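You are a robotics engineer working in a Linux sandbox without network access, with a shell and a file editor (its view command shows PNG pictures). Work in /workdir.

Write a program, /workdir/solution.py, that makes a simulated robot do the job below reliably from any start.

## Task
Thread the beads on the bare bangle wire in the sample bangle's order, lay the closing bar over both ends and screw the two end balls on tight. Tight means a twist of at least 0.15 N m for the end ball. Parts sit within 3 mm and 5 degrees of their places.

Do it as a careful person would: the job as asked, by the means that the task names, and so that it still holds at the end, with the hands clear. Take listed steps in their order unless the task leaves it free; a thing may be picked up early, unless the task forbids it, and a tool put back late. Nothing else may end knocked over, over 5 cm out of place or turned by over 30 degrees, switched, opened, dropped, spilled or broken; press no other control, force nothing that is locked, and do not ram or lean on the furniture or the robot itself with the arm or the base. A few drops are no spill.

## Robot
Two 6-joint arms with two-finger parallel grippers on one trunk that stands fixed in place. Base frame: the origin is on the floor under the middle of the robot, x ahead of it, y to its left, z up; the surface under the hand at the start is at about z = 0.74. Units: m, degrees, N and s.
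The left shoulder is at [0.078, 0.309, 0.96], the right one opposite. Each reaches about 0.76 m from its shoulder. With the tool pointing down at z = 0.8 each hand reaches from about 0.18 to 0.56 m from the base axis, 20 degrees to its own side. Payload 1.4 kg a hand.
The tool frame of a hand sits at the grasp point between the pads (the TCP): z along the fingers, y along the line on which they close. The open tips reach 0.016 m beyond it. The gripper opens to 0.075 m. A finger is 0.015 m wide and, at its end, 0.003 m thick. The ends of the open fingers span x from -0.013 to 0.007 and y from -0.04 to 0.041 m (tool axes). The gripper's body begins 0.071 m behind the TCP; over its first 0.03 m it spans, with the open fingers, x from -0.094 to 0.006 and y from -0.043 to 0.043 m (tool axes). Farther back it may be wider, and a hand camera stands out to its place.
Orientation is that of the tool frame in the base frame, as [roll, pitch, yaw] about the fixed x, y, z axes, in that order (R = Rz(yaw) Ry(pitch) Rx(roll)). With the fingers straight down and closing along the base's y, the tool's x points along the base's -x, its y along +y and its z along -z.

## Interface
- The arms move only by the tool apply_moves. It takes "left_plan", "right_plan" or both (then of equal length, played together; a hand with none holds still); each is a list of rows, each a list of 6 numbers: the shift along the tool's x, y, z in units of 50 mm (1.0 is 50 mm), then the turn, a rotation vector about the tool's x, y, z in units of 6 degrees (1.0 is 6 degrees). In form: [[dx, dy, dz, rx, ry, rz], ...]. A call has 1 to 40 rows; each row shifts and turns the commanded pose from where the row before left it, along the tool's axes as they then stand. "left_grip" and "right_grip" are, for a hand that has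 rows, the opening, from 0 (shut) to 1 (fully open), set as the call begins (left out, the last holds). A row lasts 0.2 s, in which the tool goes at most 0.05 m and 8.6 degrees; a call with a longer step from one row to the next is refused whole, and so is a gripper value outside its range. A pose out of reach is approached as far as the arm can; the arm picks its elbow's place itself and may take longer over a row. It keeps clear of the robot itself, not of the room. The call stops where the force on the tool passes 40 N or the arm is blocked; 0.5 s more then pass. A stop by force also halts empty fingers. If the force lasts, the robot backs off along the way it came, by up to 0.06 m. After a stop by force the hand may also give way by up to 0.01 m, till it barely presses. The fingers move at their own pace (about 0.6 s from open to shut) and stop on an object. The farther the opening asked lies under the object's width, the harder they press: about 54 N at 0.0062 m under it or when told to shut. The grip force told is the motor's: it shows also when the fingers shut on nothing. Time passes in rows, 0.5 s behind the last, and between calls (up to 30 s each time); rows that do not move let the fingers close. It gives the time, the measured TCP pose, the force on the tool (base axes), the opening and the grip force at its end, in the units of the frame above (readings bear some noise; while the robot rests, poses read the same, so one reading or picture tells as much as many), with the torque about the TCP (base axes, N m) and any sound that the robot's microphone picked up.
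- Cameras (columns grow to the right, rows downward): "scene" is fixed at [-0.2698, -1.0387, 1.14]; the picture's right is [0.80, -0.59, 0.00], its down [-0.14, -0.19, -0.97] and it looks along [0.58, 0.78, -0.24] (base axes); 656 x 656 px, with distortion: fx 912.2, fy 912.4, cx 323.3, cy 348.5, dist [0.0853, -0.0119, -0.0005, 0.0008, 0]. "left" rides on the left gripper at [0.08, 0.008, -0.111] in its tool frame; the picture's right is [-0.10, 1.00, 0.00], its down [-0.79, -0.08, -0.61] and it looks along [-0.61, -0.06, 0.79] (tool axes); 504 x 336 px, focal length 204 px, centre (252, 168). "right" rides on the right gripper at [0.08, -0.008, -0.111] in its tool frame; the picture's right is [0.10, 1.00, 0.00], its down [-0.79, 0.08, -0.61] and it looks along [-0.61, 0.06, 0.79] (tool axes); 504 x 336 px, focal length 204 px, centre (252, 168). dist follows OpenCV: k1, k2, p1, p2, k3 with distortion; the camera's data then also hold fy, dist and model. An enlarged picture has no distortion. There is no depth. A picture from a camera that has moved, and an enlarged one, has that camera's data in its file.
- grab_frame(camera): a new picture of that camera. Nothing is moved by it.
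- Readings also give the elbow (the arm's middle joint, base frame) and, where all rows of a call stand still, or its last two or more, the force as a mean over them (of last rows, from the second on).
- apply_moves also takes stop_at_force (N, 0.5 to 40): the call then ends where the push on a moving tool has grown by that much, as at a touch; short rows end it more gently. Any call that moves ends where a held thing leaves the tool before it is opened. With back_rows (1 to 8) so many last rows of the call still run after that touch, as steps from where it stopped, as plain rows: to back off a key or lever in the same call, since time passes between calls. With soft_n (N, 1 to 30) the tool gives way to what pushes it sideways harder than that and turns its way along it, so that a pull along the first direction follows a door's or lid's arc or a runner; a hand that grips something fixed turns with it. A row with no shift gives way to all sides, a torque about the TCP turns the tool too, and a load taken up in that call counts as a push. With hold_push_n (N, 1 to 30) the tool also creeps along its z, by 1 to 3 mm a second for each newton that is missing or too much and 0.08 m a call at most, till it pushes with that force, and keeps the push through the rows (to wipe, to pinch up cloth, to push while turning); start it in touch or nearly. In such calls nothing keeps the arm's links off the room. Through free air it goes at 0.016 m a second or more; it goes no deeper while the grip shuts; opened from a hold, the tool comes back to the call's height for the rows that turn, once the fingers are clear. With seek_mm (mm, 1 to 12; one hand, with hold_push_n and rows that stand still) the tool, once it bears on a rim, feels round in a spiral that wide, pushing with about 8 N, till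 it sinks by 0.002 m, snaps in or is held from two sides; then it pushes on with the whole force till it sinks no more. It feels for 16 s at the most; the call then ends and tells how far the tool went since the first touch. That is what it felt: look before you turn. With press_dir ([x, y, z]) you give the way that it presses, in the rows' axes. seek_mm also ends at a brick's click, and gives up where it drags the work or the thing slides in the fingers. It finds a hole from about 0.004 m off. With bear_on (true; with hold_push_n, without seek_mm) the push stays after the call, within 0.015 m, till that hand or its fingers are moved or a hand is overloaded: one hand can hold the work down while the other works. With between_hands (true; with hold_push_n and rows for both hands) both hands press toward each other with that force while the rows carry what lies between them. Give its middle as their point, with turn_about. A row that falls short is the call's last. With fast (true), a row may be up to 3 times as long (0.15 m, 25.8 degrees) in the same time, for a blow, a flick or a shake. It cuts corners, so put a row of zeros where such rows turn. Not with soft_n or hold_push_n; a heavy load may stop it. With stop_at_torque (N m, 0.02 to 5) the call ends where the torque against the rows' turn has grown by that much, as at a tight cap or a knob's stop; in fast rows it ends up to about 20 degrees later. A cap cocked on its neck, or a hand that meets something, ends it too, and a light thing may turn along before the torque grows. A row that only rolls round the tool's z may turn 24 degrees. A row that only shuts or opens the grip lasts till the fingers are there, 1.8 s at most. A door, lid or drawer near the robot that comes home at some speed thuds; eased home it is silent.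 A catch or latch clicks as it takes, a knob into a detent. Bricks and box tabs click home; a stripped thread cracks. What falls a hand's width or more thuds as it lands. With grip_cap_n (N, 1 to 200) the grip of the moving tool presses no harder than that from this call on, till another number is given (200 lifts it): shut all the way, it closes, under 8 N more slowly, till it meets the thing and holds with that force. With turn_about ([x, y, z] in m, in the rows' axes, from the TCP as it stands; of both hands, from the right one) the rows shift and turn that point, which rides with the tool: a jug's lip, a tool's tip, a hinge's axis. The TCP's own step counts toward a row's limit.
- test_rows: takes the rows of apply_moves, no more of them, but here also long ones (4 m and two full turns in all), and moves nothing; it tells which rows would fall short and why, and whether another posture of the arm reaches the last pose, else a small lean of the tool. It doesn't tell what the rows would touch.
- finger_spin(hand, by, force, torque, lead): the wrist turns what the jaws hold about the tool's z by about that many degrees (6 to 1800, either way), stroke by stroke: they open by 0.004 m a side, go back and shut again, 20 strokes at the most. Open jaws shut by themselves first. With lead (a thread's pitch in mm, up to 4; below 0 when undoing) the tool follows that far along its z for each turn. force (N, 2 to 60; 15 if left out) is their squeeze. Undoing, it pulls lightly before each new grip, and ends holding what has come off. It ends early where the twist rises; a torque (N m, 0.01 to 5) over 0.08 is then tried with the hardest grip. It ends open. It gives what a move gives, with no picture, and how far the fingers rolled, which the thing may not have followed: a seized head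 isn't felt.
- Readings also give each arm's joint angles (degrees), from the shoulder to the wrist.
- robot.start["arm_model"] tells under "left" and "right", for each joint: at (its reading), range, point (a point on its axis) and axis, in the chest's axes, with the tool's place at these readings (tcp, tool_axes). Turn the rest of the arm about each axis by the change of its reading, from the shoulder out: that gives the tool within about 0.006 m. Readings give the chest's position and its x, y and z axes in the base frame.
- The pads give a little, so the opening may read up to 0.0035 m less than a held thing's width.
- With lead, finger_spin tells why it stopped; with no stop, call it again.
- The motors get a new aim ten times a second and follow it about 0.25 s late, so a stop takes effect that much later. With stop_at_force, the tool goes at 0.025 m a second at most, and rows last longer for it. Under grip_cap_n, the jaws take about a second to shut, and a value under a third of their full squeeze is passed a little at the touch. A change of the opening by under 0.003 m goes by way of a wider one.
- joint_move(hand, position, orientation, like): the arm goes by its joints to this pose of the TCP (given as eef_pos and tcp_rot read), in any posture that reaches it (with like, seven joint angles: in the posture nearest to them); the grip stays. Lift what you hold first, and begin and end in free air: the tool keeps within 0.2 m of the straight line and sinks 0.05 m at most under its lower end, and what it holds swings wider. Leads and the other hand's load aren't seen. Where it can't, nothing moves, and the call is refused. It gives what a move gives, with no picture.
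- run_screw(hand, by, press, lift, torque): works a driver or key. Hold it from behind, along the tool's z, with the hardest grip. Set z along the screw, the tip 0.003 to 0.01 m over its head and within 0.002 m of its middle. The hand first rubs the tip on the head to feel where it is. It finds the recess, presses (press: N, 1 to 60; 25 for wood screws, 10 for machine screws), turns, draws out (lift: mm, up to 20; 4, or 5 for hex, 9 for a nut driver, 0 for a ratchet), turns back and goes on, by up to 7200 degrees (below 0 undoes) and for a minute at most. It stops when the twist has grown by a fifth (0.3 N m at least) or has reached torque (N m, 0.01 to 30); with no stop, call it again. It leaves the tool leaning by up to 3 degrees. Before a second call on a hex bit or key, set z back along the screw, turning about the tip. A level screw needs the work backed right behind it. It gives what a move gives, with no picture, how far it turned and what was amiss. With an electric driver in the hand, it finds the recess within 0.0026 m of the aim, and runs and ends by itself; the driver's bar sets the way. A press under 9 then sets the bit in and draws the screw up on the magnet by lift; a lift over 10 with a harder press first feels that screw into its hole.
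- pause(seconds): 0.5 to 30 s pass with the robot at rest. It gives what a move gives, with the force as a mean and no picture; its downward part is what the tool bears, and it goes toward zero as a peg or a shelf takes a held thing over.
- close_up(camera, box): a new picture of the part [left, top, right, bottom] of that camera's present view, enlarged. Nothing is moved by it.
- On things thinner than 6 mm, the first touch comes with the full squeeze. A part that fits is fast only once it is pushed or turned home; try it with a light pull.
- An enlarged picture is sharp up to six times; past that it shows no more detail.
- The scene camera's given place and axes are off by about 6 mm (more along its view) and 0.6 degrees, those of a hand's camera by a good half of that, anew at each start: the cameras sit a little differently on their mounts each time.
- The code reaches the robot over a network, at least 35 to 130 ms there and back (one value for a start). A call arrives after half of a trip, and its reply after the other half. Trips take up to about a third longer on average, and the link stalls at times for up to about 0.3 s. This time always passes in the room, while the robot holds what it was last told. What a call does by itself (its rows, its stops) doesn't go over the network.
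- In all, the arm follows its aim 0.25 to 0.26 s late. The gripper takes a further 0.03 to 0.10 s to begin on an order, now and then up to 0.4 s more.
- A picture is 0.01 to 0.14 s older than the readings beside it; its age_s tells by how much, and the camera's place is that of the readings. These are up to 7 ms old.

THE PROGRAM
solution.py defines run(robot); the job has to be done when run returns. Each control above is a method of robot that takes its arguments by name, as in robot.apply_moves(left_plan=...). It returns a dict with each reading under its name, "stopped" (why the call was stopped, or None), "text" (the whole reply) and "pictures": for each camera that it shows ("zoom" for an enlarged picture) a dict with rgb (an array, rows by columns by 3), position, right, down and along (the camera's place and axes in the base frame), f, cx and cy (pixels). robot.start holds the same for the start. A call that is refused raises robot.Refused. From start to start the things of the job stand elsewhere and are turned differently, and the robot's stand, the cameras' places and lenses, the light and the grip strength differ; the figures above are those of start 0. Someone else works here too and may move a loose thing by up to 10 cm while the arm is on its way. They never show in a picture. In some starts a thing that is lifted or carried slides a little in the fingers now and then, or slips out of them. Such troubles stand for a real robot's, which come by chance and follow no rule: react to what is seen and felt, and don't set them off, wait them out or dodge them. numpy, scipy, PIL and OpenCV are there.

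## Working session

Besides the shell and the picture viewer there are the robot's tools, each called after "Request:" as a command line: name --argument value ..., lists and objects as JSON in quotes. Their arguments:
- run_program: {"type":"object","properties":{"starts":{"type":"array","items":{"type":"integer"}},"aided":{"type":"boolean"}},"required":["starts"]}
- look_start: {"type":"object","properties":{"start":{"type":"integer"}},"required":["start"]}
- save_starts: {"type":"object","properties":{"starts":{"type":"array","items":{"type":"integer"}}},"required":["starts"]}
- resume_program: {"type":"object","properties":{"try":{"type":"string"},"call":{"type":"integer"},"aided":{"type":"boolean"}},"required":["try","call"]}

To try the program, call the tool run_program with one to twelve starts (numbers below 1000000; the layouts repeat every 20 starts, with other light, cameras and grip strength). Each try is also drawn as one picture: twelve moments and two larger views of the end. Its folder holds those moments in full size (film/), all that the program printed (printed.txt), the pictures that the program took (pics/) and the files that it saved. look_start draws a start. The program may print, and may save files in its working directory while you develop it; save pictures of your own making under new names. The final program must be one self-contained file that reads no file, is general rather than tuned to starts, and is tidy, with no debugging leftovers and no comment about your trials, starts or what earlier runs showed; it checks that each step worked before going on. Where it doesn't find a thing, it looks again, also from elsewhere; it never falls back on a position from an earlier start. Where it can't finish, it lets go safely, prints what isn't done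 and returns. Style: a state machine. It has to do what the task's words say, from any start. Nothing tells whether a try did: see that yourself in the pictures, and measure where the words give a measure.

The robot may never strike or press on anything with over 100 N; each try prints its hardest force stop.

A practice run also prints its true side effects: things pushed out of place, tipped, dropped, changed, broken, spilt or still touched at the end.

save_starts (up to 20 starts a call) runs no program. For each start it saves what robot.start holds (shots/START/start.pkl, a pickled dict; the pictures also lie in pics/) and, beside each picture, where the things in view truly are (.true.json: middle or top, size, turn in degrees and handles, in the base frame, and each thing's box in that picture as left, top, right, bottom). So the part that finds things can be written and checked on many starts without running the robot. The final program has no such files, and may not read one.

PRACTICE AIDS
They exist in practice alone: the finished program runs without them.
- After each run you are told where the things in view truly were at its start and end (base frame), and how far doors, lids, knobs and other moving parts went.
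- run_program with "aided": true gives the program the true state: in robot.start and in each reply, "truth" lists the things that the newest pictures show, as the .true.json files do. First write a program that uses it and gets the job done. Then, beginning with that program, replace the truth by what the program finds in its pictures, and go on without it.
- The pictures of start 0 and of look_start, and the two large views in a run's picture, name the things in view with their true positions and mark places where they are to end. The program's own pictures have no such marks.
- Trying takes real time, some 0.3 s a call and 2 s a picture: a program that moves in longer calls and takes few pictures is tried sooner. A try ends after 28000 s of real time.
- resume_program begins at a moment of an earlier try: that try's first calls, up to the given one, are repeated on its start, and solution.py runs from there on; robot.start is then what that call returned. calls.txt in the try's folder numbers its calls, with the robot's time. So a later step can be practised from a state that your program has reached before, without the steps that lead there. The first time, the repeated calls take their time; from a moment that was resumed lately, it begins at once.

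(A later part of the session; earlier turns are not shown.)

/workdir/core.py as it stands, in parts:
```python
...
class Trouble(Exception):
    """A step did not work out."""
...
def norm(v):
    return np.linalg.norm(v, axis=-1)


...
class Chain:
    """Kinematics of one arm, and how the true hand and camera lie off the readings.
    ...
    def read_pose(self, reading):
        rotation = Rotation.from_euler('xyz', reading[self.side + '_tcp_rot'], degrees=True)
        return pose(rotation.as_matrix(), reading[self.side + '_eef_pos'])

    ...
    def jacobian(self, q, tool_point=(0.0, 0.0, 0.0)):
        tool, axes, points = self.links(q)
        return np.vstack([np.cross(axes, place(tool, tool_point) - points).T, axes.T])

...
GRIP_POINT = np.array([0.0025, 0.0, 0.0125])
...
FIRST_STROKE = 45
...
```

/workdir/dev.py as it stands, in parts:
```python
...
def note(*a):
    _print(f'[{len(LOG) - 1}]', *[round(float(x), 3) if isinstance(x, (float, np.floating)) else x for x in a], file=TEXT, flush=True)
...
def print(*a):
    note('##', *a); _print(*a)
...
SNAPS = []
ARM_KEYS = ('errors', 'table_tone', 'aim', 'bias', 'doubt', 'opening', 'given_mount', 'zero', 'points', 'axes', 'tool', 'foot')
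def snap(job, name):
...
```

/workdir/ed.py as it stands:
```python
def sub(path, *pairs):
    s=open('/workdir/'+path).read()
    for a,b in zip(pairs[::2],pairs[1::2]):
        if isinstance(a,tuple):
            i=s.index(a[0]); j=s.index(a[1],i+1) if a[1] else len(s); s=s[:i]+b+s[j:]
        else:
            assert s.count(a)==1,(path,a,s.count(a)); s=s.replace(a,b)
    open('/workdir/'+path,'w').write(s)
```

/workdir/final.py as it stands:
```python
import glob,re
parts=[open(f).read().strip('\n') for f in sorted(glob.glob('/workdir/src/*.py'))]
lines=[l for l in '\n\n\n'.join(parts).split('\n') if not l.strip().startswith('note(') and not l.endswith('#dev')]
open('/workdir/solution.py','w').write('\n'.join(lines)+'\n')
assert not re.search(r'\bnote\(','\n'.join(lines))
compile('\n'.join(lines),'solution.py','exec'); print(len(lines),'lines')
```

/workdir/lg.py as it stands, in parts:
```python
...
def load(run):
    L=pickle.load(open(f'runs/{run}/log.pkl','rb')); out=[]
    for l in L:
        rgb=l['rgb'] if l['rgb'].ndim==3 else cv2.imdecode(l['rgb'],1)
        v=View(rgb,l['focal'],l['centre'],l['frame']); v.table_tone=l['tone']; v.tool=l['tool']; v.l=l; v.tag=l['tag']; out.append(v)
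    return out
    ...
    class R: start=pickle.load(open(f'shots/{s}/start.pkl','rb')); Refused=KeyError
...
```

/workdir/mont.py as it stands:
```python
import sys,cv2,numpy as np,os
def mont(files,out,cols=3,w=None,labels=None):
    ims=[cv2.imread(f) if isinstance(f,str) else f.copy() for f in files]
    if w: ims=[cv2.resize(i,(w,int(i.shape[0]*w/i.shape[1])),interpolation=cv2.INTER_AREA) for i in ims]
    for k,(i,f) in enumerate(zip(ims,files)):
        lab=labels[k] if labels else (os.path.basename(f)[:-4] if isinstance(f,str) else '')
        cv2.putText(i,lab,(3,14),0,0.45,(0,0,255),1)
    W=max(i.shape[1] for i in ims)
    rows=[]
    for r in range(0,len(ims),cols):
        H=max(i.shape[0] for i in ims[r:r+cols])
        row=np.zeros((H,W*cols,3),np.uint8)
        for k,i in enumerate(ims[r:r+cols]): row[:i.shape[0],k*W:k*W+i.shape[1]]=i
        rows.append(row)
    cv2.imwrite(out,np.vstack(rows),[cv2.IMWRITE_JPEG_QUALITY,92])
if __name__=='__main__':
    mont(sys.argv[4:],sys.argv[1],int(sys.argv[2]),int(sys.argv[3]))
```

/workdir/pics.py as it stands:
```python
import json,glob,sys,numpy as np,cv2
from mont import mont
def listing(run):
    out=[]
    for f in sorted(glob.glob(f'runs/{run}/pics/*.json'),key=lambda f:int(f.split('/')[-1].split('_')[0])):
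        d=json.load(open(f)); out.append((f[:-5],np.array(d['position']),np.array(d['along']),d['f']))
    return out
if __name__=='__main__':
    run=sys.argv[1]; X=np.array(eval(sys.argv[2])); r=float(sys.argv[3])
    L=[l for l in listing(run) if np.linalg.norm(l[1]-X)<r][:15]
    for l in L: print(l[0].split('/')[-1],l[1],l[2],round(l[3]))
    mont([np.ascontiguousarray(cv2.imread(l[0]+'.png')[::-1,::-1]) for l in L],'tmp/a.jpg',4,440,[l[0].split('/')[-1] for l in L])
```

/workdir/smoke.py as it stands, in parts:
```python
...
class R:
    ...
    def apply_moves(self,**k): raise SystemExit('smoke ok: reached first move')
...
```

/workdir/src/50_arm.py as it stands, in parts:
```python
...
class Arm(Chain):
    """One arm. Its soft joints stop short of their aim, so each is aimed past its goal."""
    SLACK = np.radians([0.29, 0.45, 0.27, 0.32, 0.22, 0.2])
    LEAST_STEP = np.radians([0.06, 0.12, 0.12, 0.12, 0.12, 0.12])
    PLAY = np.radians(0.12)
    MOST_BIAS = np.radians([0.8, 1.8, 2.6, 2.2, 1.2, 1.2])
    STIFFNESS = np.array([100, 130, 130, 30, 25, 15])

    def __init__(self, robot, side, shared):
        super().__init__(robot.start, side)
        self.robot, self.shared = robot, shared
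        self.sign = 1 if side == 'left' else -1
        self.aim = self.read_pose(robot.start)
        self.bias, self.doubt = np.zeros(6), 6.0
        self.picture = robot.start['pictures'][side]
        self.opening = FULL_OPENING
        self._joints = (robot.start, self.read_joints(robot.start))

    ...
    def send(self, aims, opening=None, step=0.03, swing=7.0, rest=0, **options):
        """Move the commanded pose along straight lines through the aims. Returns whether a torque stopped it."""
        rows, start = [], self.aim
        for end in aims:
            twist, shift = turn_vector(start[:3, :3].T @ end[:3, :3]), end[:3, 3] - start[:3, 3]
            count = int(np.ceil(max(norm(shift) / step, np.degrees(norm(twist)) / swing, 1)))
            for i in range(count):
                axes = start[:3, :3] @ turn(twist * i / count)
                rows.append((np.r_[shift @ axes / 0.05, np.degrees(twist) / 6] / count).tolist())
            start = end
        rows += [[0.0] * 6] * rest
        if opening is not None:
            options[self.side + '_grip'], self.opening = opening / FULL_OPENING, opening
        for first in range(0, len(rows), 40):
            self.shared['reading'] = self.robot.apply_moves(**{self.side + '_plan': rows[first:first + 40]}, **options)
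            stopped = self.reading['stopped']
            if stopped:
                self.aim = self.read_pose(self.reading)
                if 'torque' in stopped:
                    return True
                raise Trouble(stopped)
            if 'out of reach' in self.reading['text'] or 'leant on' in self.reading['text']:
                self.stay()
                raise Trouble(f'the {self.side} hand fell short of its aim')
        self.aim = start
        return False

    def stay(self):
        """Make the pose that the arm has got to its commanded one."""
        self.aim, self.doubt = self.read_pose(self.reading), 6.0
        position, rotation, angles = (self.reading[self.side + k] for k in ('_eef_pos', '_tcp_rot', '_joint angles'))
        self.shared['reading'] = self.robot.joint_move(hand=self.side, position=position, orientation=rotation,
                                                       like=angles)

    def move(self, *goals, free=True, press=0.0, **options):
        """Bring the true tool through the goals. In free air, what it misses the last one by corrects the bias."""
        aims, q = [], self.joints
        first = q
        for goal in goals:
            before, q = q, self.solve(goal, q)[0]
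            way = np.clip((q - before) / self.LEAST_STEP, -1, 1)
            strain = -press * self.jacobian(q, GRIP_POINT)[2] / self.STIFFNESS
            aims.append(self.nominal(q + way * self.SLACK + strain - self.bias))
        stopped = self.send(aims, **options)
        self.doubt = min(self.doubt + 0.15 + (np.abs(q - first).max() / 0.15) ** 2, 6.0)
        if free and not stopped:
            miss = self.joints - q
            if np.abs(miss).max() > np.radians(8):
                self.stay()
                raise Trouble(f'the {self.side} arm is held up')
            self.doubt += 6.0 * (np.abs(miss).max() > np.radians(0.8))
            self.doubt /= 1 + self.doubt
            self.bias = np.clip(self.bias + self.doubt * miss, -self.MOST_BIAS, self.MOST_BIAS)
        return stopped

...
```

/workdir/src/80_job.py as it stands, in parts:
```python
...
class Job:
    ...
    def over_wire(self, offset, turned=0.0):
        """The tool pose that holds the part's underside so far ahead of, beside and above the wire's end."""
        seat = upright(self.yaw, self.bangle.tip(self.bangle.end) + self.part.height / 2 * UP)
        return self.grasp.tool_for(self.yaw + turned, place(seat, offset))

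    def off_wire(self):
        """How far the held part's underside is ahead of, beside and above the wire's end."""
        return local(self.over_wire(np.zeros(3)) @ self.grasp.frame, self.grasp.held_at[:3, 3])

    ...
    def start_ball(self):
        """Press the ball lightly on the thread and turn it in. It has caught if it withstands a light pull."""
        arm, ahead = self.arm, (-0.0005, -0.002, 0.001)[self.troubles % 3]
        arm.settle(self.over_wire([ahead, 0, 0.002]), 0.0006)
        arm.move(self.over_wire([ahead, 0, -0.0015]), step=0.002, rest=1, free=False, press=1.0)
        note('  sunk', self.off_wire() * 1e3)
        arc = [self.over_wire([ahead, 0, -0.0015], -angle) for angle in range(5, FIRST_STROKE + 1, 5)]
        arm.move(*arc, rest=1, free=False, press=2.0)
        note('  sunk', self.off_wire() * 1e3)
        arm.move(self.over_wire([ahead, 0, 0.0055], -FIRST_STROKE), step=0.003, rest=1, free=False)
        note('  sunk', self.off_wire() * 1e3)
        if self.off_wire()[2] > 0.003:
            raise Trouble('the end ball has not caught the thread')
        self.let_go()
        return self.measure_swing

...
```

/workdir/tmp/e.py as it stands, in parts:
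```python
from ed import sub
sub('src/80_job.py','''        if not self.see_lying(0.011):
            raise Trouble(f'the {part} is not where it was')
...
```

```bash
cd /workdir && cat an76.py; cat > an81.py <<'E'
import pickle,glob,numpy as np
np.set_printoptions(precision=2,suppress=True,linewidth=220,floatmode='fixed',sign=' ')
D=np.degrees; shown=0
for f in sorted(glob.glob('runs/038_*/moves.pkl')+glob.glob('runs/030_*/moves.pkl')):
    M=pickle.load(open(f,'rb')); i=0; n=0; cnt=np.zeros(10,int)
    while i<len(M):
        j=i
        while j+1<len(M) and M[j+1][2] and M[j+1][0]==M[i][0] and np.abs(M[j+1][4]-M[i][4]).max()<2e-4: j+=1
        cnt[min(j-i,9)]+=1
        if j-i>=4 and np.linalg.norm(M[j][7])>0.0025 and shown<7:
            shown+=1; print(f[5:17],i,M[i][0],D(M[i][4]))
            for m in M[i-1:j+1]: print('   want',D(m[4]-m[3]),'bias',D(m[6]),'miss',D(m[5]-m[4]),m[7]*1e3)
        i=j+1
    print(f[5:17],cnt)
E
python3 an81.py
```

```text
from lg import *
for run in sorted(glob.glob('runs/038_*')):
    M=pickle.load(open(run+'/moves.pkl','rb'))
    big=[i for i,m in enumerate(M) if m[2] and m[1]==1 and norm(m[7])>.004 and np.abs(m[4]-m[3]).max()<.06]
    print(run,len(M),big)
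    if run[-3:] in('605','627'):
        for i in sorted({j for b in big for j in range(b-1,b+2)})[:14]:
            m=M[i]; print('  ',i,m[0][0],m[2],np.degrees(m[4]).round(0).astype(int),'miss',np.degrees(m[5]-m[4]),'bias',np.degrees(m[6]),m[7]*1e3)
030_start209 398 right [ 18.93  46.41  63.02  63.36  56.18 -76.87]
   want [ -14.96   -0.92    0.74   -0.46  -69.29 -154.72] bias [-0.03 -0.59  0.99 -0.80  0.19  0.67] miss [ 0.01  0.19 -0.34 -0.02 -0.18  0.19] [ 0.87  0.95  0.20]
   want [-0.05 -0.22  1.35 -0.94  0.18 -0.23] bias [-0.02 -0.42  0.71 -0.81  0.04  0.83] miss [-0.09  0.18 -0.74  0.50  0.21 -0.45] [ 1.83 -0.84  1.66]
   want [ 0.09 -0.18  0.74 -0.50 -0.21  0.45] bias [-0.07 -0.33  0.33 -0.56  0.14  0.60] miss [ 0.06  0.04  0.21  0.23 -0.10 -0.18] [-2.01  0.12 -1.32]
   want [-0.06 -0.04 -0.21 -0.23  0.10  0.18] bias [-0.04 -0.31  0.42 -0.47  0.10  0.53] miss [-0.05 -0.20  0.01 -0.47  0.02  0.25] [ 2.03  0.24  1.77]
   want [ 0.05  0.20 -0.00  0.47 -0.02 -0.25] bias [-0.06 -0.38  0.42 -0.64  0.11  0.62] miss [-0.05  0.13  0.19  0.49 -0.06 -0.44] [-2.38 -1.13 -2.02]
   want [ 0.05 -0.13 -0.19 -0.49  0.06  0.44] bias [-0.08 -0.34  0.48 -0.47  0.09  0.47] miss [ 0.10 -0.08 -0.28 -0.20  0.10  0.11] [ 1.70  1.19  1.97]
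030_start209 [ 340   28    8    0    3    0    0    0    0    0]
030_start216 95 right [  13.52   43.11   97.71   45.95  118.06  105.42]
   want [ 0.60  3.47 -0.64 -2.52  0.13  0.72] bias [-0.21 -0.17  0.64 -0.73 -0.21 -0.34] miss [ 0.42  0.44 -0.53  0.72  0.27  0.61] [-0.67  1.84 -0.70]
   want [-0.36  1.30  0.90 -2.79 -0.28 -0.54] bias [ 0.02  0.07  0.35 -0.34 -0.07 -0.01] miss [ 0.20 -0.31 -0.62  0.89  0.12  0.07] [ 1.44  1.34  4.31]
   want [-0.20  0.31  0.62 -0.89 -0.12 -0.07] bias [ 0.19 -0.20 -0.18  0.43  0.04  0.05] miss [ 0.18 -0.39 -0.45  0.53  0.08 -0.25] [ 1.76  1.44  4.14]
   want [-0.18  0.39  0.45 -0.53 -0.08  0.25] bias [ 0.28 -0.40 -0.41  0.70  0.08 -0.08] miss [ 0.05 -0.44 -0.39  0.45 -0.11 -0.13] [ 1.99  1.15  4.18]
   want [-0.05  0.44  0.39 -0.45  0.11  0.13] bias [ 0.30 -0.57 -0.57  0.88  0.04 -0.13] miss [ 0.05 -0.61 -0.03  0.05 -0.05  0.17] [ 2.04  0.94  3.99]
   want [-0.05  0.61  0.03 -0.05  0.05 -0.17] bias [ 0.32 -0.79 -0.58  0.90  0.02 -0.07] miss [ 0.05 -0.56 -0.07  0.15 -0.07  0.18] [ 1.81  0.95  3.89]
030_start216 [ 369   31    4    3   11    0    0    0    0    0]
030_start307 [ 432   24    8    6    2    0    0    0    0    0]
030_start314 140 left [  37.11   30.22   93.36   14.62  102.88   13.78]
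   want [ 0.00 -0.26 -0.55  0.85  0.06  0.19] bias [-0.18  0.02  0.13 -0.15 -0.16 -0.15] miss [-0.00  0.20 -0.61  0.42  0.14  0.04] [ 1.27 -0.44  1.29]
   want [ 0.19 -0.91  1.97 -1.04 -0.02  0.10] bias [-0.18  0.02  0.13 -0.15 -0.16 -0.15] miss [ 0.22 -0.00  0.01 -0.07  0.24  0.22] [-0.60 -1.30  0.19]
   want [-0.22  0.00 -0.01  0.07 -0.25 -0.22] bias [-0.06  0.02  0.14 -0.19 -0.02 -0.03] miss [-0.04  0.16 -0.09  0.13  0.07 -0.16] [ 0.15  0.66 -1.06]
   want [ 0.04 -0.16  0.09 -0.13 -0.07  0.16] bias [-0.08  0.09  0.10 -0.14  0.01 -0.09] miss [-0.04  0.04 -0.10 -0.12 -0.23 -0.01] [ 0.57 -0.83  0.51]
   want [ 0.04 -0.04  0.10  0.12  0.23  0.01] bias [-0.09  0.10  0.06 -0.18 -0.08 -0.10] miss [-0.03  0.09  0.19 -0.16  0.15 -0.22] [ 0.09  1.04 -1.58]
   want [ 0.03 -0.09 -0.19  0.16 -0.15  0.22] bias [-0.10  0.13  0.13 -0.24 -0.02 -0.17] miss [-0.02 -0.08 -0.70  0.66  0.02 -0.05] [ 1.16 -0.50  3.70]
030_start314 258 left [ -6.86  73.23  40.66  35.54 122.69  55.49]
   want [ 0.02 -1.11  1.16 -0.63  0.10  0.14] bias [-0.17  0.53 -0.44  0.21 -0.11 -0.08] miss [-0.03 -0.23  0.37 -0.46 -0.11 -0.06] [ 0.76  0.09  0.78]
   want [-0.01  1.03  0.64 -1.37  0.09  0.03] bias [-0.19  0.41 -0.25 -0.02 -0.17 -0.11] miss [ 0.01  0.12 -0.14 -0.19  0.52  0.25] [ 0.75  1.36  0.33]
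   want [-0.01 -0.12  0.14  0.19 -0.52 -0.25] bias [-0.18  0.46 -0.31 -0.10  0.04 -0.01] miss [ 0.03 -0.13 -0.14  0.20  0.05  0.14] [ 0.40 -0.17  1.89]
   want [-0.03  0.13  0.14 -0.20 -0.05 -0.14] bias [-0.17  0.41 -0.36 -0.03  0.06  0.04] miss [ 0.03  0.04  0.24 -0.25 -0.03 -0.33] [-0.40 -0.32 -1.49]
   want [-0.03 -0.04 -0.24  0.25  0.03  0.33] bias [-0.16  0.42 -0.28 -0.12  0.05 -0.07] miss [-0.07 -0.25 -1.06  0.69 -0.08  0.08] [ 2.83  0.87  7.73]
   want [ 0.07  0.25  1.06 -0.69  0.08 -0.08] bias [-0.22  0.21 -1.19  0.48 -0.01 -0.00] miss [ 0.03 -0.43  1.61 -1.52 -0.02 -0.17] [-0.22 -0.37 -2.74]
030_start314 [ 353   18    5    5   11    0    0    0    0    0]
030_start401 189 right [ 34.56  43.59  65.48  45.14  97.28  14.90]
   want [-0.15 -0.04  2.65 -2.81 -0.06 -0.50] bias [ 0.12  0.22 -0.30  0.36 -0.00  0.13] miss [-0.16 -0.24  0.85 -0.67 -0.12  0.19] [-0.04 -1.21 -1.89]
   want [ 0.25  0.19  0.50 -0.63  0.30 -0.18] bias [-0.02  0.01  0.45 -0.23 -0.10  0.29] miss [-0.06  0.08  0.18 -0.31  0.06 -0.33] [ 0.79 -0.61 -1.31]
   want [ 0.06 -0.08 -0.18  0.31 -0.06  0.33] bias [-0.05  0.05  0.54 -0.39 -0.08  0.12] miss [-0.02 -0.05 -1.02  0.77 -0.08 -0.15] [ 1.15  0.76  5.17]
   want [ 0.02  0.05  1.02 -0.77  0.08  0.15] bias [-0.06  0.00 -0.34  0.28 -0.14 -0.01] miss [ 0.05  0.13  0.38 -0.31  0.23  0.15] [-0.41 -0.41 -2.80]
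   want [-0.05 -0.13 -0.38  0.31 -0.23 -0.15] bias [-0.04  0.07 -0.15  0.13 -0.03  0.07] miss [ 0.05 -0.01 -0.32  0.40  0.16  0.14] [-0.21 -0.04  1.40]
   want [-0.05  0.01  0.32 -0.40 -0.16 -0.14] bias [-0.02  0.06 -0.28  0.29  0.04  0.13] miss [ 0.05  0.03  0.63 -0.71  0.06  0.07] [-0.12  0.30 -2.91]
030_start401 300 left [ 27.47  56.86  85.87  48.95  55.16  72.92]
   want [ 0.14  1.85 -0.66 -1.03 -0.24  0.19] bias [-0.04 -0.17  1.16 -1.31  0.28  0.12] miss [-0.14  0.33 -0.66  0.68 -0.06 -0.10] [ 1.17  0.31  0.36]
   want [ 0.10  1.28  0.68 -2.27  0.07  0.06] bias [-0.11 -0.00  0.81 -0.95  0.25  0.07] miss [-0.10  0.22  0.10 -0.05 -0.18 -0.08] [-0.71  0.71 -1.29]
   want [ 0.10 -0.22 -0.10  0.05  0.18  0.08] bias [-0.15  0.09  0.86 -0.97  0.17  0.03] miss [-0.04  0.07 -0.08  0.43  0.05  0.13] [-0.69  0.73  0.03]
   want [ 0.04 -0.07  0.08 -0.43 -0.05 -0.14] bias [-0.17  0.12  0.83 -0.82  0.19  0.08] miss [-0.01 -0.04  0.04 -0.34 -0.12 -0.06] [ 0.83 -0.57  0.12]
   want [ 0.01  0.04 -0.04  0.34  0.12  0.06] bias [-0.17  0.10  0.84 -0.93  0.15  0.06] miss [-0.01  0.08  0.07  0.26 -0.04 -0.11] [-1.38  0.76 -0.38]
   want [ 0.01 -0.08 -0.07 -0.26  0.04  0.11] bias [-0.18  0.13  0.86 -0.84  0.14  0.03] miss [-0.01 -0.12 -0.21 -0.42 -0.11  0.09] [ 2.70 -1.58  1.22]
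030_start401 329 right [ 26.47  57.86  41.22  72.71  56.08 -74.35]
   want [ -13.95   -1.15    0.90   -0.54  -68.05 -153.52] bias [ 0.16  0.25 -0.16 -0.17  0.06  0.54] miss [-0.16 -0.22  0.31 -0.32 -0.18 -0.12] [ 1.01 -0.54  0.77]
   want [ 0.13 -0.03  1.24 -0.97  0.17  0.09] bias [ 0.02  0.06  0.10 -0.45 -0.09  0.44] miss [ 0.12 -0.28  1.02 -0.61  0.35  0.19] [-1.08 -0.44 -2.60]
   want [-0.12  0.28 -1.02  0.61 -0.35 -0.19] bias [ 0.13 -0.18  1.00 -0.98  0.22  0.61] miss [ 0.02 -0.25  0.13  0.19 -0.25 -0.22] [-1.08  0.37  1.71]
   want [-0.02  0.25 -0.13 -0.19  0.25  0.22] bias [ 0.14 -0.31  1.06 -0.88  0.09  0.49] miss [-0.02  0.12  0.12 -0.48  0.13  0.17] [ 1.38  0.07 -1.62]
   want [ 0.02 -0.12 -0.12  0.48 -0.13 -0.17] bias [ 0.13 -0.26  1.11 -1.08  0.15  0.56] miss [-0.02 -0.03 -1.39  1.18  0.03 -0.17] [ 0.51 -0.10  6.39]
   want [ 0.02  0.03  1.39 -1.18 -0.03  0.17] bias [ 0.11 -0.29 -0.09 -0.05  0.18  0.41] miss [-0.02  0.24  0.25 -0.55 -0.12  0.20] [ 0.69  0.52 -2.92]
030_start401 [ 356   24    7    2    8    0    0    0    0    0]
030_start402 [ 380   21   10    5    8    0    0    0    0    0]
030_start405 [ 348   19    9    3   10    0    0    0    0    0]
030_start406 [ 396   26   11    1   10    0    0    0    0    0]
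030_start408 [ 352   27    9    4    6    0    0    0    0    0]
030_start411 [ 337   19   11    3   17    0    0    0    0    0]
030_start413 [ 308   24   15    1   10    0    0    0    0    0]
030_start415 [ 326   23   13    4    4    0    0    0    0    0]
038_start500 [ 357   17   14    6   13    0    0    1    0    0]
038_start601 [ 338   23    3    5    3    0    0    0    1    0]
038_start602 [ 382   27    5    4    5    1    0    0    0    0]
038_start605 [ 340   27   15    3    7    0    0    0    0    0]
038_start608 [ 344   33    7    4   10    1    0    0    0    0]
038_start611 [ 364   20   11    5    6    0    0    0    0    0]
038_start613 [ 368   19    3    3   10    1    0    0    0    0]
038_start614 [ 378   19    8    7    6    0    0    0    0    0]
038_start615 [ 345   18   12    5    6    0    0    0    0    0]
038_start620 [ 329   23    6    5    9    2    0    0    1    0]
038_start626 [ 428   18   11    6   13    1    0    0    0    0]
038_start627 [ 422   28   11    7    8    0    0    0    0    0]
```

```bash
cd /workdir && cat > an82.py <<'E'
from lg import *
D=np.degrees; R=np.radians
data=[]
for f in sorted(glob.glob('runs/038_*/moves.pkl')+glob.glob('runs/030_*/moves.pkl')):
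    s=int(f.split('start')[1].split('/')[0]); st=pickle.load(open(f'shots/{s%20}/start.pkl','rb')); ch={k:Chain(st,k) for k in('left','right')}
    M=pickle.load(open(f,'rb'))
    data.append([(m[0],m[2],np.abs(m[4]-m[3]).max(),m[5]-m[4]+m[6],ch[m[0]].jacobian(m[4],GRIP_POINT)[:3],m[6],m[4]-m[3],m[4]) for m in M])
pickle.dump(data,open('tmp/mv.pkl','wb'))
E
python3 an82.py; cat > an83.py <<'E'
import pickle,numpy as np
np.set_printoptions(precision=2,suppress=True,linewidth=220,floatmode='fixed',sign=' ')
D=np.degrees; R=np.radians
data=pickle.load(open('tmp/mv.pkl','rb')); MOST=R([0.8, 1.8, 2.6, 2.2, 1.2, 1.2])
def ev(grow=.15,scale=.15,jump=6,clip=None,two=False,cap=6.):
    out=[]
    for M in data:
        S={k:[np.zeros(6),6.,np.zeros(6)] for k in('left','right')}
        for side,free,step,e,J,b0,want,q in M:
            s=S[side]; s[1]=min(s[1]+grow+(step/scale)**2,cap)
            if not free: continue
            miss=e-s[0]
            if step<R(3): out.append(J@miss*1e3)
            big=np.abs(miss).max()>R(.8)
            if two: big=big and miss@s[2]>R(.6)**2
            s[1]+=jump*big; s[2]=miss
            s[1]/=1+s[1]
            if clip and step<R(5) and not big*jump: miss=miss*min(1,R(clip)/np.abs(miss).max())
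            s[0]=np.clip(s[0]+s[1]*miss,-MOST,MOST)
    o=np.array(out); n=np.linalg.norm(o*[1,1,.6],axis=1)
    return len(o),np.sqrt((o**2).mean(0)),np.percentile(n,[50,90,99]),(n>3).mean()*100
if __name__=='__main__':
  for kw in [{},dict(jump=0),dict(jump=0,clip=.5),dict(jump=0,clip=.3),dict(two=True,clip=.5),dict(jump=0,grow=.03),dict(jump=0,grow=.03,clip=.5),dict(jump=0,grow=.01),dict(jump=0,grow=.03,cap=1),dict(jump=0,grow=.03,cap=.5),dict(jump=0,grow=.03,scale=.5),dict(jump=0,grow=.03,scale=1.5),dict(jump=0,grow=.07,scale=.5,cap=2)]: print(kw,*ev(**kw))
E
python3 an83.py
```

```text
{} 4492 [ 1.03  0.79  1.76] [ 1.27  2.55  4.18] 5.4986642920748
{'jump': 0} 4492 [ 1.00  0.78  1.68] [ 1.24  2.48  4.04] 4.58593054318789
{'jump': 0, 'clip': 0.5} 4492 [ 1.01  0.79  1.68] [ 1.25  2.50  4.00] 4.741763134461265
{'jump': 0, 'clip': 0.3} 4492 [ 1.03  0.81  1.68] [ 1.26  2.50  4.04] 4.56366874443455
{'two': True, 'clip': 0.5} 4492 [ 1.02  0.79  1.70] [ 1.26  2.50  4.03] 4.808548530721282
{'jump': 0, 'grow': 0.03} 4492 [ 1.00  0.78  1.67] [ 1.24  2.47  4.03] 4.207479964381122
{'jump': 0, 'grow': 0.03, 'clip': 0.5} 4492 [ 1.01  0.79  1.67] [ 1.25  2.49  3.95] 4.407836153161175
{'jump': 0, 'grow': 0.01} 4492 [ 1.00  0.78  1.66] [ 1.24  2.47  4.01] 4.207479964381122
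{'jump': 0, 'grow': 0.03, 'cap': 1} 4492 [ 0.97  0.76  1.62] [ 1.20  2.38  3.92] 3.829029385574354
{'jump': 0, 'grow': 0.03, 'cap': 0.5} 4492 [ 0.97  0.76  1.60] [ 1.21  2.34  3.85] 3.9403383793410502
{'jump': 0, 'grow': 0.03, 'scale': 0.5} 4492 [ 0.99  0.78  1.64] [ 1.23  2.45  3.90] 4.096170970614425
{'jump': 0, 'grow': 0.03, 'scale': 1.5} 4492 [ 0.97  0.77  1.63] [ 1.22  2.40  3.89] 3.806767586821015
{'jump': 0, 'grow': 0.07, 'scale': 0.5, 'cap': 2} 4492 [ 0.97  0.76  1.63] [ 1.21  2.39  3.87] 3.96260017809439
```

```bash
cd /workdir && cat > solution.py <<'E'
import numpy as np
def run(robot):
    def tell(tag, r):
        z = robot.close_up(camera='right', box=[190, 100, 316, 184])
        t = z.get('truth') or r.get('truth') or []
        t = t['things'] if isinstance(t, dict) and 'things' in t else t
        if isinstance(t, dict): t = [x for v in t.values() for x in (v['things'] if isinstance(v, dict) else v)]
        print(tag, r.get('right_eef_pos'), r.get('right_force'), [(x['centre'], x.get('tilt'), x['yaw']) for x in t if 'ball' in x['name'] and x['centre'][1] < 0][:1])
    tell('after pull', robot.pause(seconds=0.5))
    r = robot.apply_moves(right_plan=[[0] * 6], right_grip=0.028 / 0.075)
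    tell('opened', r)
    tell('later', robot.pause(seconds=1))
E
python3 - <<'E'
from an83 import *
for g in (.15,.2,.25,.3,.4): print(g,*ev(jump=0,grow=9,cap=g/(1-g)))
E
```

```text
0.15 4492 [ 1.00  0.80  1.61] [ 1.25  2.42  3.88] 4.118432769367765
0.2 4492 [ 0.99  0.78  1.60] [ 1.23  2.39  3.85] 4.029385574354408
0.25 4492 [ 0.98  0.77  1.61] [ 1.22  2.38  3.87] 3.984861976847729
0.3 4492 [ 0.97  0.76  1.61] [ 1.20  2.36  3.91] 4.096170970614425
0.4 4492 [ 0.98  0.76  1.64] [ 1.21  2.39  3.98] 4.430097951914515
```

Request:
resume_program --try "040_start712" --call 677 --aided true

```text
start 712: the program ran to its end; ended at 1015 s after 6 calls; force stops 0; side effects: wb ballr on the floor; picture: runs/041_start712/film.png
truly, at the start (base frame, m): teal bead middle [0.639, -0.208, 0.746], turned 165.0 degrees; white bead middle [0.535, -0.34, 0.746], turned -136.0 degrees; pink bead middle [0.415, -0.05, 0.746], turned 161.0 degrees; yellow bead middle [0.34, -0.218, 0.746], turned -113.0 degrees; white bead middle [0.599, -0.079, 0.753], turned 30.0 degrees; purple bead middle [0.433, 0.436, 0.746], turned 65.0 degrees; teal bead middle [0.579, -0.276, 0.753], turned 145.0 degrees; white bead middle [0.392, 0.088, 0.746], turned 59.0 degrees; pink bead middle [0.335, 0.227, 0.746], turned 47.0 degrees; yellow bead middle [0.566, 0.279, 0.753], turned 92.0 degrees; white bead middle [0.356, 0.038, 0.746], turned -71.0 degrees; purple bead middle [0.669, 0.007, 0.746], turned 138.0 degrees; closing bar middle [0.555, 0.436, 0.758], turned -88.0 degrees; end ball middle [0.283, 0.276, 0.747], turned -2.0 degrees; end ball middle [0.608, -0.164, 0.754], turned 72.0 degrees; red bead middle [0.486, -0.101, 0.753], turned -94.0 degrees
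truly, at the end (base frame, m): teal bead middle [0.495, 0.023, 0.789], turned 180.0 degrees; white bead middle [0.497, -0.027, 0.798], turned -154.0 degrees; pink bead middle [0.498, -0.032, 0.811], turned -165.0 degrees; yellow bead middle [0.498, -0.034, 0.824], turned 162.0 degrees; white bead middle [0.498, -0.033, 0.836], turned -9.0 degrees; purple bead middle [0.494, 0.038, 0.848], turned 72.0 degrees; teal bead middle [0.497, -0.018, 0.789], turned 145.0 degrees; white bead middle [0.495, 0.032, 0.799], turned 123.0 degrees; pink bead middle [0.495, 0.037, 0.811], turned 106.0 degrees; yellow bead middle [0.495, 0.039, 0.824], turned 114.0 degrees; white bead middle [0.495, 0.038, 0.836], turned -97.0 degrees; purple bead middle [0.498, -0.034, 0.848], turned 152.0 degrees; closing bar middle [0.495, 0.003, 0.857], turned 92.0 degrees; end ball middle [0.495, 0.039, 0.87], turned 89.0 degrees; bare bangle wire middle [0.496, 0.003, 0.821], turned -88.0 degrees; bangle vice middle [0.496, 0.003, 0.76], turned -88.0 degrees
after pull [0.4916, -0.0268, 0.8925] [1.6, 1.6, 0.6] [([0.494, -0.033, 0.879], 1, 13.0)]
opened [0.4918, -0.0272, 0.8925] [0.5, 1.1, -0.2] [([0.222, -0.211, 0.754], 138, -139.0)]
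later [0.4918, -0.0273, 0.8925] [0.6, 1.6, -0.1] [([-0.229, -0.672, 0.014], 119, -60.0)]
```

```bash
cd /workdir && PYTHONPATH=. python3 - <<'E'
from ed import sub
sub('src/50_arm.py',
"        self.bias, self.doubt = np.zeros(6), 6.0\n","        self.bias = np.zeros(6)\n",
"        self.aim, self.doubt = self.read_pose(self.reading), 6.0\n","        self.aim = self.read_pose(self.reading)\n",
"        first = q\n        for goal","        for goal",
"        self.doubt = min(self.doubt + 0.15 + (np.abs(q - first).max() / 0.15) ** 2, 6.0)\n","",
"            self.doubt += 6.0 * (np.abs(miss).max() > np.radians(0.8))\n            self.doubt /= 1 + self.doubt\n","",
"self.bias + self.doubt * miss","self.bias + self.BIAS_GAIN * miss",
"    MOST_BIAS =","    BIAS_GAIN = 0.3\n    MOST_BIAS =")
sub('src/80_job.py',
"""        arm.move(self.over_wire([ahead, 0, 0.0055], -FIRST_STROKE), step=0.003, rest=1, free=False)
        note('  sunk', self.off_wire() * 1e3)
        if self.off_wire()[2] > 0.003:
            raise Trouble('the end ball has not caught the thread')
""","""        for pull in (0.005, 0.007, 0.008):
            arm.move(self.over_wire([*self.off_wire()[:2], pull], -FIRST_STROKE), step=0.003, rest=1, free=False)
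            note('  sunk', self.off_wire() * 1e3)
            if self.off_wire()[2] > 0.0035:
                raise Trouble('the end ball has not caught the thread')
""")
E
sed -i "s/'bias', 'doubt', /'bias', /" dev.py; grep -n doubt src/*.py; python3 build.py dev.py && python3 final.py; python3 - <<'E'
from pics import *
for run in ('040_start710','040_start716','040_start718'):
    L=listing(run)
    n=lambda l:int(l[0].split('/')[-1].split('_')[0])
    print(run)
    print('; '.join(f"{n(l)}:{l[1][0]*1e3:.0f},{l[1][1]*1e3:.0f}@{np.degrees(np.arctan2(l[2][1],l[2][0])):.0f}" for l in L[-62:]))
E
```

```text
src/80_job.py:421:        """Back off, and look again at whatever the failed step has left in doubt."""
src/80_job.py:465:        doubtful = range(bangle.count)
src/80_job.py:467:            if doubtful:
src/80_job.py:471:                doubtful = [index for index in doubtful if not bangle.wears(index, view)]
src/80_job.py:473:        if doubtful:
src/80_job.py:474:            print('Not seen in place at the end:', ', '.join(str(bangle.places[index]) for index in doubtful))
2010 lines
040_start710
491:324,182@-27; 493:263,230@-28; 495:258,231@-28; 499:260,232@-28; 504:260,232@-28; 507:361,85@17; 508:361,85@17; 510:362,86@17; 511:362,86@17; 523:508,262@-96; 525:372,187@-24; 527:401,30@46; 529:402,29@46; 539:401,27@46; 545:402,27@46; 551:400,28@46; 558:400,27@46; 564:402,26@46; 570:401,27@46; 576:400,27@46; 585:400,27@46; 591:402,27@46; 597:401,28@46; 604:401,27@46; 610:402,27@46; 617:402,27@46; 624:401,27@46; 631:362,160@-14; 637:365,177@-20; 644:351,98@-4; 646:238,145@-41; 648:288,103@-42; 650:276,124@-39; 652:274,126@-39; 655:275,126@-39; 661:273,127@-39; 664:366,126@-29; 665:366,126@-29; 667:364,124@-29; 668:363,124@-29; 679:521,188@-103; 681:372,128@-32; 683:380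,-30@39; 685:380,-32@38; 691:380,-36@38; 700:380,-33@38; 706:379,-34@39; 712:379,-34@38; 718:380,-33@38; 727:378,-33@38; 733:378,-33@38; 739:379,-34@39; 745:378,-34@38; 752:379,-32@38; 758:379,-35@39; 767:379,-34@38; 773:377,-34@38; 779:376,-35@38; 788:354,108@-22; 796:361,120@-29; 804:349,116@-9; 806:321,133@-13
040_start716
519:412,-16@50; 521:412,-17@50; 522:412,-17@50; 538:523,219@-102; 540:382,159@-31; 542:398,-2@42; 544:398,-4@42; 552:398,-5@42; 559:396,-4@42; 566:397,-4@42; 573:397,-6@42; 579:397,-4@42; 585:396,-4@42; 591:396,-4@42; 599:398,-4@42; 605:396,-4@42; 611:398,-4@42; 618:396,-5@42; 628:396,-4@42; 634:396,-3@42; 642:397,-5@42; 648:372,134@-21; 654:376,148@-28; 662:356,58@-4; 665:412,-146@22; 667:377,-157@22; 670:502,-109@21; 672:503,-108@20; 675:503,-110@20; 680:502,-110@20; 688:211,137@-53; 690:260,81@-54; 692:253,111@-54; 694:258,107@-54; 697:256,108@-54; 702:257,107@-54; 705:374,81@-29; 706:374,81@-29; 709:374,82@-29; 710:374,82@-29; 724:537,144@-109; 726:384,96@-38; 728:383,-62@35; 730:382,-61@35; 739:380,-62@35; 747:380,-62@35; 753:382,-63@35; 761:381,-65@35; 768:381,-62@35; 775:382,-64@35; 783:381,-63@35; 795:381,-64@35; 802:381,-63@35; 809:380,-63@35; 815:382,-64@35; 821:379,-63@35; 834:381,-64@35; 841:379,-63@35; 848:373,73@-27; 854:381,93@-35; 861:356,71@-8; 863:324,74@-9
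040_start718
539:373,-65@25; 553:373,51@-25; 555:398,-96@42; 557:545,-132@110; 559:546,-131@110; 565:546,-133@110; 571:547,-134@110; 579:548,-133@110; 587:546,-134@109; 595:546,-133@110; 605:549,-132@110; 614:546,-134@110; 620:414,-110@51; 627:402,-104@45; 638:356,-57@6; 642:373,52@-25; 644:390,-89@38; 646:525,-137@102; 648:527,-137@102; 655:529,-137@102; 661:529,-138@102; 667:529,-139@102; 674:527,-138@102; 681:530,-138@102; 687:528,-138@102; 695:529,-138@102; 702:528,-139@102; 709:405,-108@48; 715:396,-95@41; 722:354,-56@6; 724:334,-319@3; 726:253,-318@3; 728:379,-327@2; 730:380,-323@3; 733:380,-325@3; 738:381,-326@3; 741:357,-66@-5; 742:357,-66@-5; 744:358,-65@-5; 745:358,-65@-5; 756:389,10@-40; 758:382,-147@31; 760:527,-207@103; 762:533,-209@103; 769:531,-210@103; 775:532,-212@103; 781:531,-210@103; 794:532,-211@103; 801:529,-213@103; 807:530,-210@103; 814:530,-212@103; 821:530,-212@103; 827:529,-212@103; 833:529,-212@103; 839:528,-212@103; 846:529,-212@104; 852:528,-212@103; 858:526,-212@103; 865:397,-170@41; 872:381,-157@34; 879:355,-55@7; 881:318,-42@0
```

```bash
cd /workdir && cat > solution.py <<'E'
import numpy as np
from scipy.spatial.transform import Rotation
np.set_printoptions(precision=1, suppress=True, linewidth=200, floatmode='fixed')
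def run(robot):
    r = robot.pause(seconds=0.5)
    R = Rotation.from_euler('xyz', r['right_tcp_rot'], degrees=True).as_matrix()
    def row(v): return [float(a) for a in np.r_[np.array(v) @ R / 0.05, 0, 0, 0]]
    r = robot.apply_moves(right_plan=[row([0.01, -0.02, 0.01])] * 4 + [[0] * 6])
    p0 = np.array(r['right_eef_pos'])
    def series(tag, f, n=14):
        P = np.array([f(i)['right_eef_pos'] for i in range(n)]) - p0
        print(tag, 'sd', P.std(0) * 1e3, 'z', P[:, 2] * 1e3)
    series('pause', lambda i: robot.pause(seconds=0.7))
    series('zero1', lambda i: robot.apply_moves(right_plan=[[0] * 6]))
    series('zero5', lambda i: robot.apply_moves(right_plan=[[0] * 6] * 5))
    series('grip', lambda i: robot.apply_moves(right_plan=[[0] * 6], right_grip=0.0, grip_cap_n=20 + i % 2 * 5))
    series('other', lambda i: robot.apply_moves(left_plan=[[0] * 6]))
    series('tiny', lambda i: robot.apply_moves(right_plan=[row([0, 0, 1e-5])]))
    series('tiny+rest', lambda i: robot.apply_moves(right_plan=[row([0, 0, 1e-5]), [0] * 6]))
    series('updown', lambda i: robot.apply_moves(right_plan=[row([0, 0, 0.004])] * 2 + [row([0, 0, -0.004])] * 2))
    series('updown+rest', lambda i: robot.apply_moves(right_plan=[row([0, 0, 0.004])] * 2 + [row([0, 0, -0.004])] * 2 + [[0] * 6] * 2))
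E
```

```text
(no output)
```

Request:
resume_program --try "040_start712" --call 677

```text
start 712: the program ran to its end; ended at 1153 s after 128 calls; force stops 0; side effects: wb ballr is still touched; picture: runs/042_start712/film.png
truly, at the start (base frame, m): teal bead middle [0.639, -0.208, 0.746], turned 165.0 degrees; white bead middle [0.535, -0.34, 0.746], turned -136.0 degrees; pink bead middle [0.415, -0.05, 0.746], turned 161.0 degrees; yellow bead middle [0.34, -0.218, 0.746], turned -113.0 degrees; white bead middle [0.599, -0.079, 0.753], turned 30.0 degrees; purple bead middle [0.433, 0.436, 0.746], turned 65.0 degrees; teal bead middle [0.579, -0.276, 0.753], turned 145.0 degrees; white bead middle [0.392, 0.088, 0.746], turned 59.0 degrees; pink bead middle [0.335, 0.227, 0.746], turned 47.0 degrees; yellow bead middle [0.566, 0.279, 0.753], turned 92.0 degrees; white bead middle [0.356, 0.038, 0.746], turned -71.0 degrees; purple bead middle [0.669, 0.007, 0.746], turned 138.0 degrees; closing bar middle [0.555, 0.436, 0.758], turned -88.0 degrees; end ball middle [0.283, 0.276, 0.747], turned -2.0 degrees; end ball middle [0.608, -0.164, 0.754], turned 72.0 degrees; red bead middle [0.486, -0.101, 0.753], turned -94.0 degrees
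truly, at the end (base frame, m): teal bead middle [0.495, 0.023, 0.789], turned 180.0 degrees; white bead middle [0.497, -0.027, 0.799], turned -154.0 degrees; pink bead middle [0.498, -0.032, 0.811], turned -165.0 degrees; yellow bead middle [0.498, -0.034, 0.824], turned 162.0 degrees; white bead middle [0.498, -0.033, 0.836], turned -9.0 degrees; teal bead middle [0.497, -0.018, 0.789], turned 145.0 degrees; white bead middle [0.495, 0.032, 0.799], turned 123.0 degrees; pink bead middle [0.495, 0.037, 0.811], turned 106.0 degrees; yellow bead middle [0.495, 0.039, 0.824], turned 114.0 degrees; white bead middle [0.495, 0.039, 0.836], turned -97.0 degrees; purple bead middle [0.497, -0.033, 0.848], turned 152.0 degrees; closing bar middle [0.495, 0.003, 0.857], turned 92.0 degrees; end ball middle [0.495, 0.039, 0.87], turned 89.0 degrees; end ball middle [0.533, -0.115, 0.915], turned 13.0 degrees; bare bangle wire middle [0.496, 0.003, 0.821], turned -88.0 degrees; red bead middle [0.486, -0.101, 0.753], turned -94.0 degrees
pause sd [0.0 0.1 0.2] z [0.1 0.1 0.2 0.2 0.3 0.3 0.3 0.4 0.4 0.5 0.5 0.7 0.7 0.8]
zero1 sd [0.0 0.0 0.1] z [0.8 0.8 0.8 0.9 0.9 0.9 0.9 1.0 1.0 1.0 1.0 1.1 1.1 1.1]
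zero5 sd [0.0 0.1 0.2] z [1.2 1.2 1.2 1.4 1.4 1.5 1.5 1.6 1.6 1.6 1.7 1.7 1.8 1.8]
grip sd [0.0 0.1 0.1] z [1.8 1.8 1.9 1.9 1.9 1.9 1.9 1.9 2.0 2.0 2.0 2.0 2.0 2.1]
other sd [0.0 0.0 0.1] z [2.1 2.1 2.1 2.1 2.1 2.1 2.2 2.2 2.2 2.2 2.2 2.2 2.3 2.3]
tiny sd [0.0 0.0 0.1] z [2.3 2.3 2.3 2.3 2.3 2.4 2.4 2.4 2.4 2.4 2.4 2.4 2.5 2.5]
tiny+rest sd [0.2 0.2 0.1] z [2.5 2.7 2.3 2.3 2.3 2.3 2.3 2.3 2.3 2.3 2.3 2.3 2.3 2.3]
updown sd [0.8 0.7 1.4] z [2.1 2.0 1.3 2.9 0.3 0.9 1.6 6.1 3.4 2.4 2.4 1.8 3.8 1.7]
updown+rest sd [0.7 0.5 1.9] z [ 4.2  7.2  5.5  3.4  5.1  1.2  3.0  3.8  3.2  1.0  2.4  3.1  3.4 -0.6]
```

```bash
cd /workdir && cat > solution.py <<'E'
import numpy as np
from scipy.spatial.transform import Rotation
np.set_printoptions(precision=1, suppress=True, linewidth=200, floatmode='fixed')
def run(robot):
    r = robot.pause(seconds=0.5)
    R = Rotation.from_euler('xyz', r['right_tcp_rot'], degrees=True).as_matrix()
    def row(v): return [float(a) for a in np.r_[np.array(v) @ R / 0.05, 0, 0, 0]]
    r = robot.apply_moves(right_plan=[row([0.01, -0.02, 0.01])] * 4 + [[0] * 6])
    p0 = np.array(r['right_eef_pos'])
    def go(*zs): return robot.apply_moves(right_plan=[row([0, 0, z / 1000]) for z in zs])
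    def series(tag, f, n=16):
        P = np.array([f(i)['right_eef_pos'] for i in range(n)]) - p0
        print(tag, 'sd', P.std(0) * 1e3, 'z', P[:, 2] * 1e3)
    series('8', lambda i: (go(8), go(-8))[1])
    series('2x4', lambda i: (go(8), go(*[-2] * 4))[1])
    series('1x8', lambda i: (go(8), go(*[-1] * 8))[1])
    series('.5x16', lambda i: (go(8), go(*[-.5] * 16))[1])
    series('.2x40', lambda i: (go(8), go(*[-.2] * 40))[1])
    series('taper', lambda i: (go(8), go(-4, -2, -1, -.5, -.25, -.15, -.1))[1])
    series('tail', lambda i: (go(8), go(-7.9, *[-.02] * 5))[1])
    series('2call', lambda i: (go(8), go(-7.8), go(-.2))[2])
    series('2call0', lambda i: (go(8), go(-8), go(0))[2])
E
```

```text
(no output)
```

Request:
resume_program --try "040_start712" --call 677

```text
start 712: the program ran to its end; ended at 1499 s after 322 calls; force stops 0; side effects: wb ballr is still touched; picture: runs/043_start712/film.png
truly, at the start (base frame, m): teal bead middle [0.639, -0.208, 0.746], turned 165.0 degrees; white bead middle [0.535, -0.34, 0.746], turned -136.0 degrees; pink bead middle [0.415, -0.05, 0.746], turned 161.0 degrees; yellow bead middle [0.34, -0.218, 0.746], turned -113.0 degrees; white bead middle [0.599, -0.079, 0.753], turned 30.0 degrees; purple bead middle [0.433, 0.436, 0.746], turned 65.0 degrees; teal bead middle [0.579, -0.276, 0.753], turned 145.0 degrees; white bead middle [0.392, 0.088, 0.746], turned 59.0 degrees; pink bead middle [0.335, 0.227, 0.746], turned 47.0 degrees; yellow bead middle [0.566, 0.279, 0.753], turned 92.0 degrees; white bead middle [0.356, 0.038, 0.746], turned -71.0 degrees; purple bead middle [0.669, 0.007, 0.746], turned 138.0 degrees; closing bar middle [0.555, 0.436, 0.758], turned -88.0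 degrees; end ball middle [0.283, 0.276, 0.747], turned -2.0 degrees; end ball middle [0.608, -0.164, 0.754], turned 72.0 degrees; red bead middle [0.486, -0.101, 0.753], turned -94.0 degrees
truly, at the end (base frame, m): teal bead middle [0.495, 0.023, 0.789], turned 180.0 degrees; white bead middle [0.497, -0.027, 0.799], turned -154.0 degrees; pink bead middle [0.498, -0.032, 0.811], turned -165.0 degrees; yellow bead middle [0.498, -0.034, 0.824], turned 162.0 degrees; white bead middle [0.498, -0.033, 0.836], turned -9.0 degrees; teal bead middle [0.497, -0.018, 0.789], turned 145.0 degrees; white bead middle [0.495, 0.032, 0.799], turned 123.0 degrees; pink bead middle [0.495, 0.037, 0.811], turned 106.0 degrees; yellow bead middle [0.495, 0.039, 0.824], turned 114.0 degrees; white bead middle [0.495, 0.039, 0.836], turned -97.0 degrees; purple bead middle [0.497, -0.033, 0.848], turned 152.0 degrees; closing bar middle [0.495, 0.003, 0.857], turned 92.0 degrees; end ball middle [0.495, 0.039, 0.87], turned 89.0 degrees; end ball middle [0.533, -0.106, 0.957], turned 14.0 degrees; bare bangle wire middle [0.496, 0.003, 0.821], turned -88.0 degrees; red bead middle [0.486, -0.101, 0.753], turned -94.0 degrees
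8 sd [1.1 0.6 2.1] z [-0.5 -0.1  0.9  5.7  3.4  4.5  5.6  5.0  2.7  6.0  4.7  3.1  0.4  1.8  0.7  3.8]
2x4 sd [0.7 0.6 1.5] z [5.0 3.7 4.3 3.2 0.8 3.3 5.9 4.4 4.7 6.6 7.4 4.0 2.8 3.8 2.7 4.1]
1x8 sd [1.3 2.0 1.2] z [3.8 5.1 4.1 4.9 4.9 7.1 6.0 4.6 7.1 6.6 5.4 7.6 3.1 5.8 4.6 4.5]
.5x16 sd [2.6 1.7 1.4] z [ 5.0  6.4  4.8  7.5  8.2  6.9 10.1  5.2  7.1  6.3  6.8  5.1  5.5  7.5  8.3  7.0]
.2x40 sd [ 1.0  1.5 10.0] z [ 9.6 10.5 14.6 16.4 17.5 18.6 20.8 25.1 26.4 28.4 32.3 33.9 35.2 36.9 38.8 41.3]
taper sd [0.5 0.3 0.9] z [40.0 40.1 40.2 41.3 39.9 39.3 39.3 40.5 40.2 42.4 42.2 39.7 40.6 40.8 39.1 39.7]
tail sd [0.6 0.5 2.0] z [36.1 37.0 39.9 36.5 39.0 39.4 36.4 36.8 39.9 37.6 44.4 38.1 36.8 39.3 40.2 38.0]
2call sd [0.9 0.7 1.4] z [39.5 39.3 42.0 40.9 39.1 39.0 40.7 37.7 40.7 40.3 38.8 42.0 42.4 43.0 39.7 39.9]
2call0 sd [0.7 0.3 1.5] z [39.0 40.9 40.5 39.3 42.1 41.7 39.7 41.2 41.4 42.8 38.5 43.0 38.2 38.8 39.3 40.9]
```

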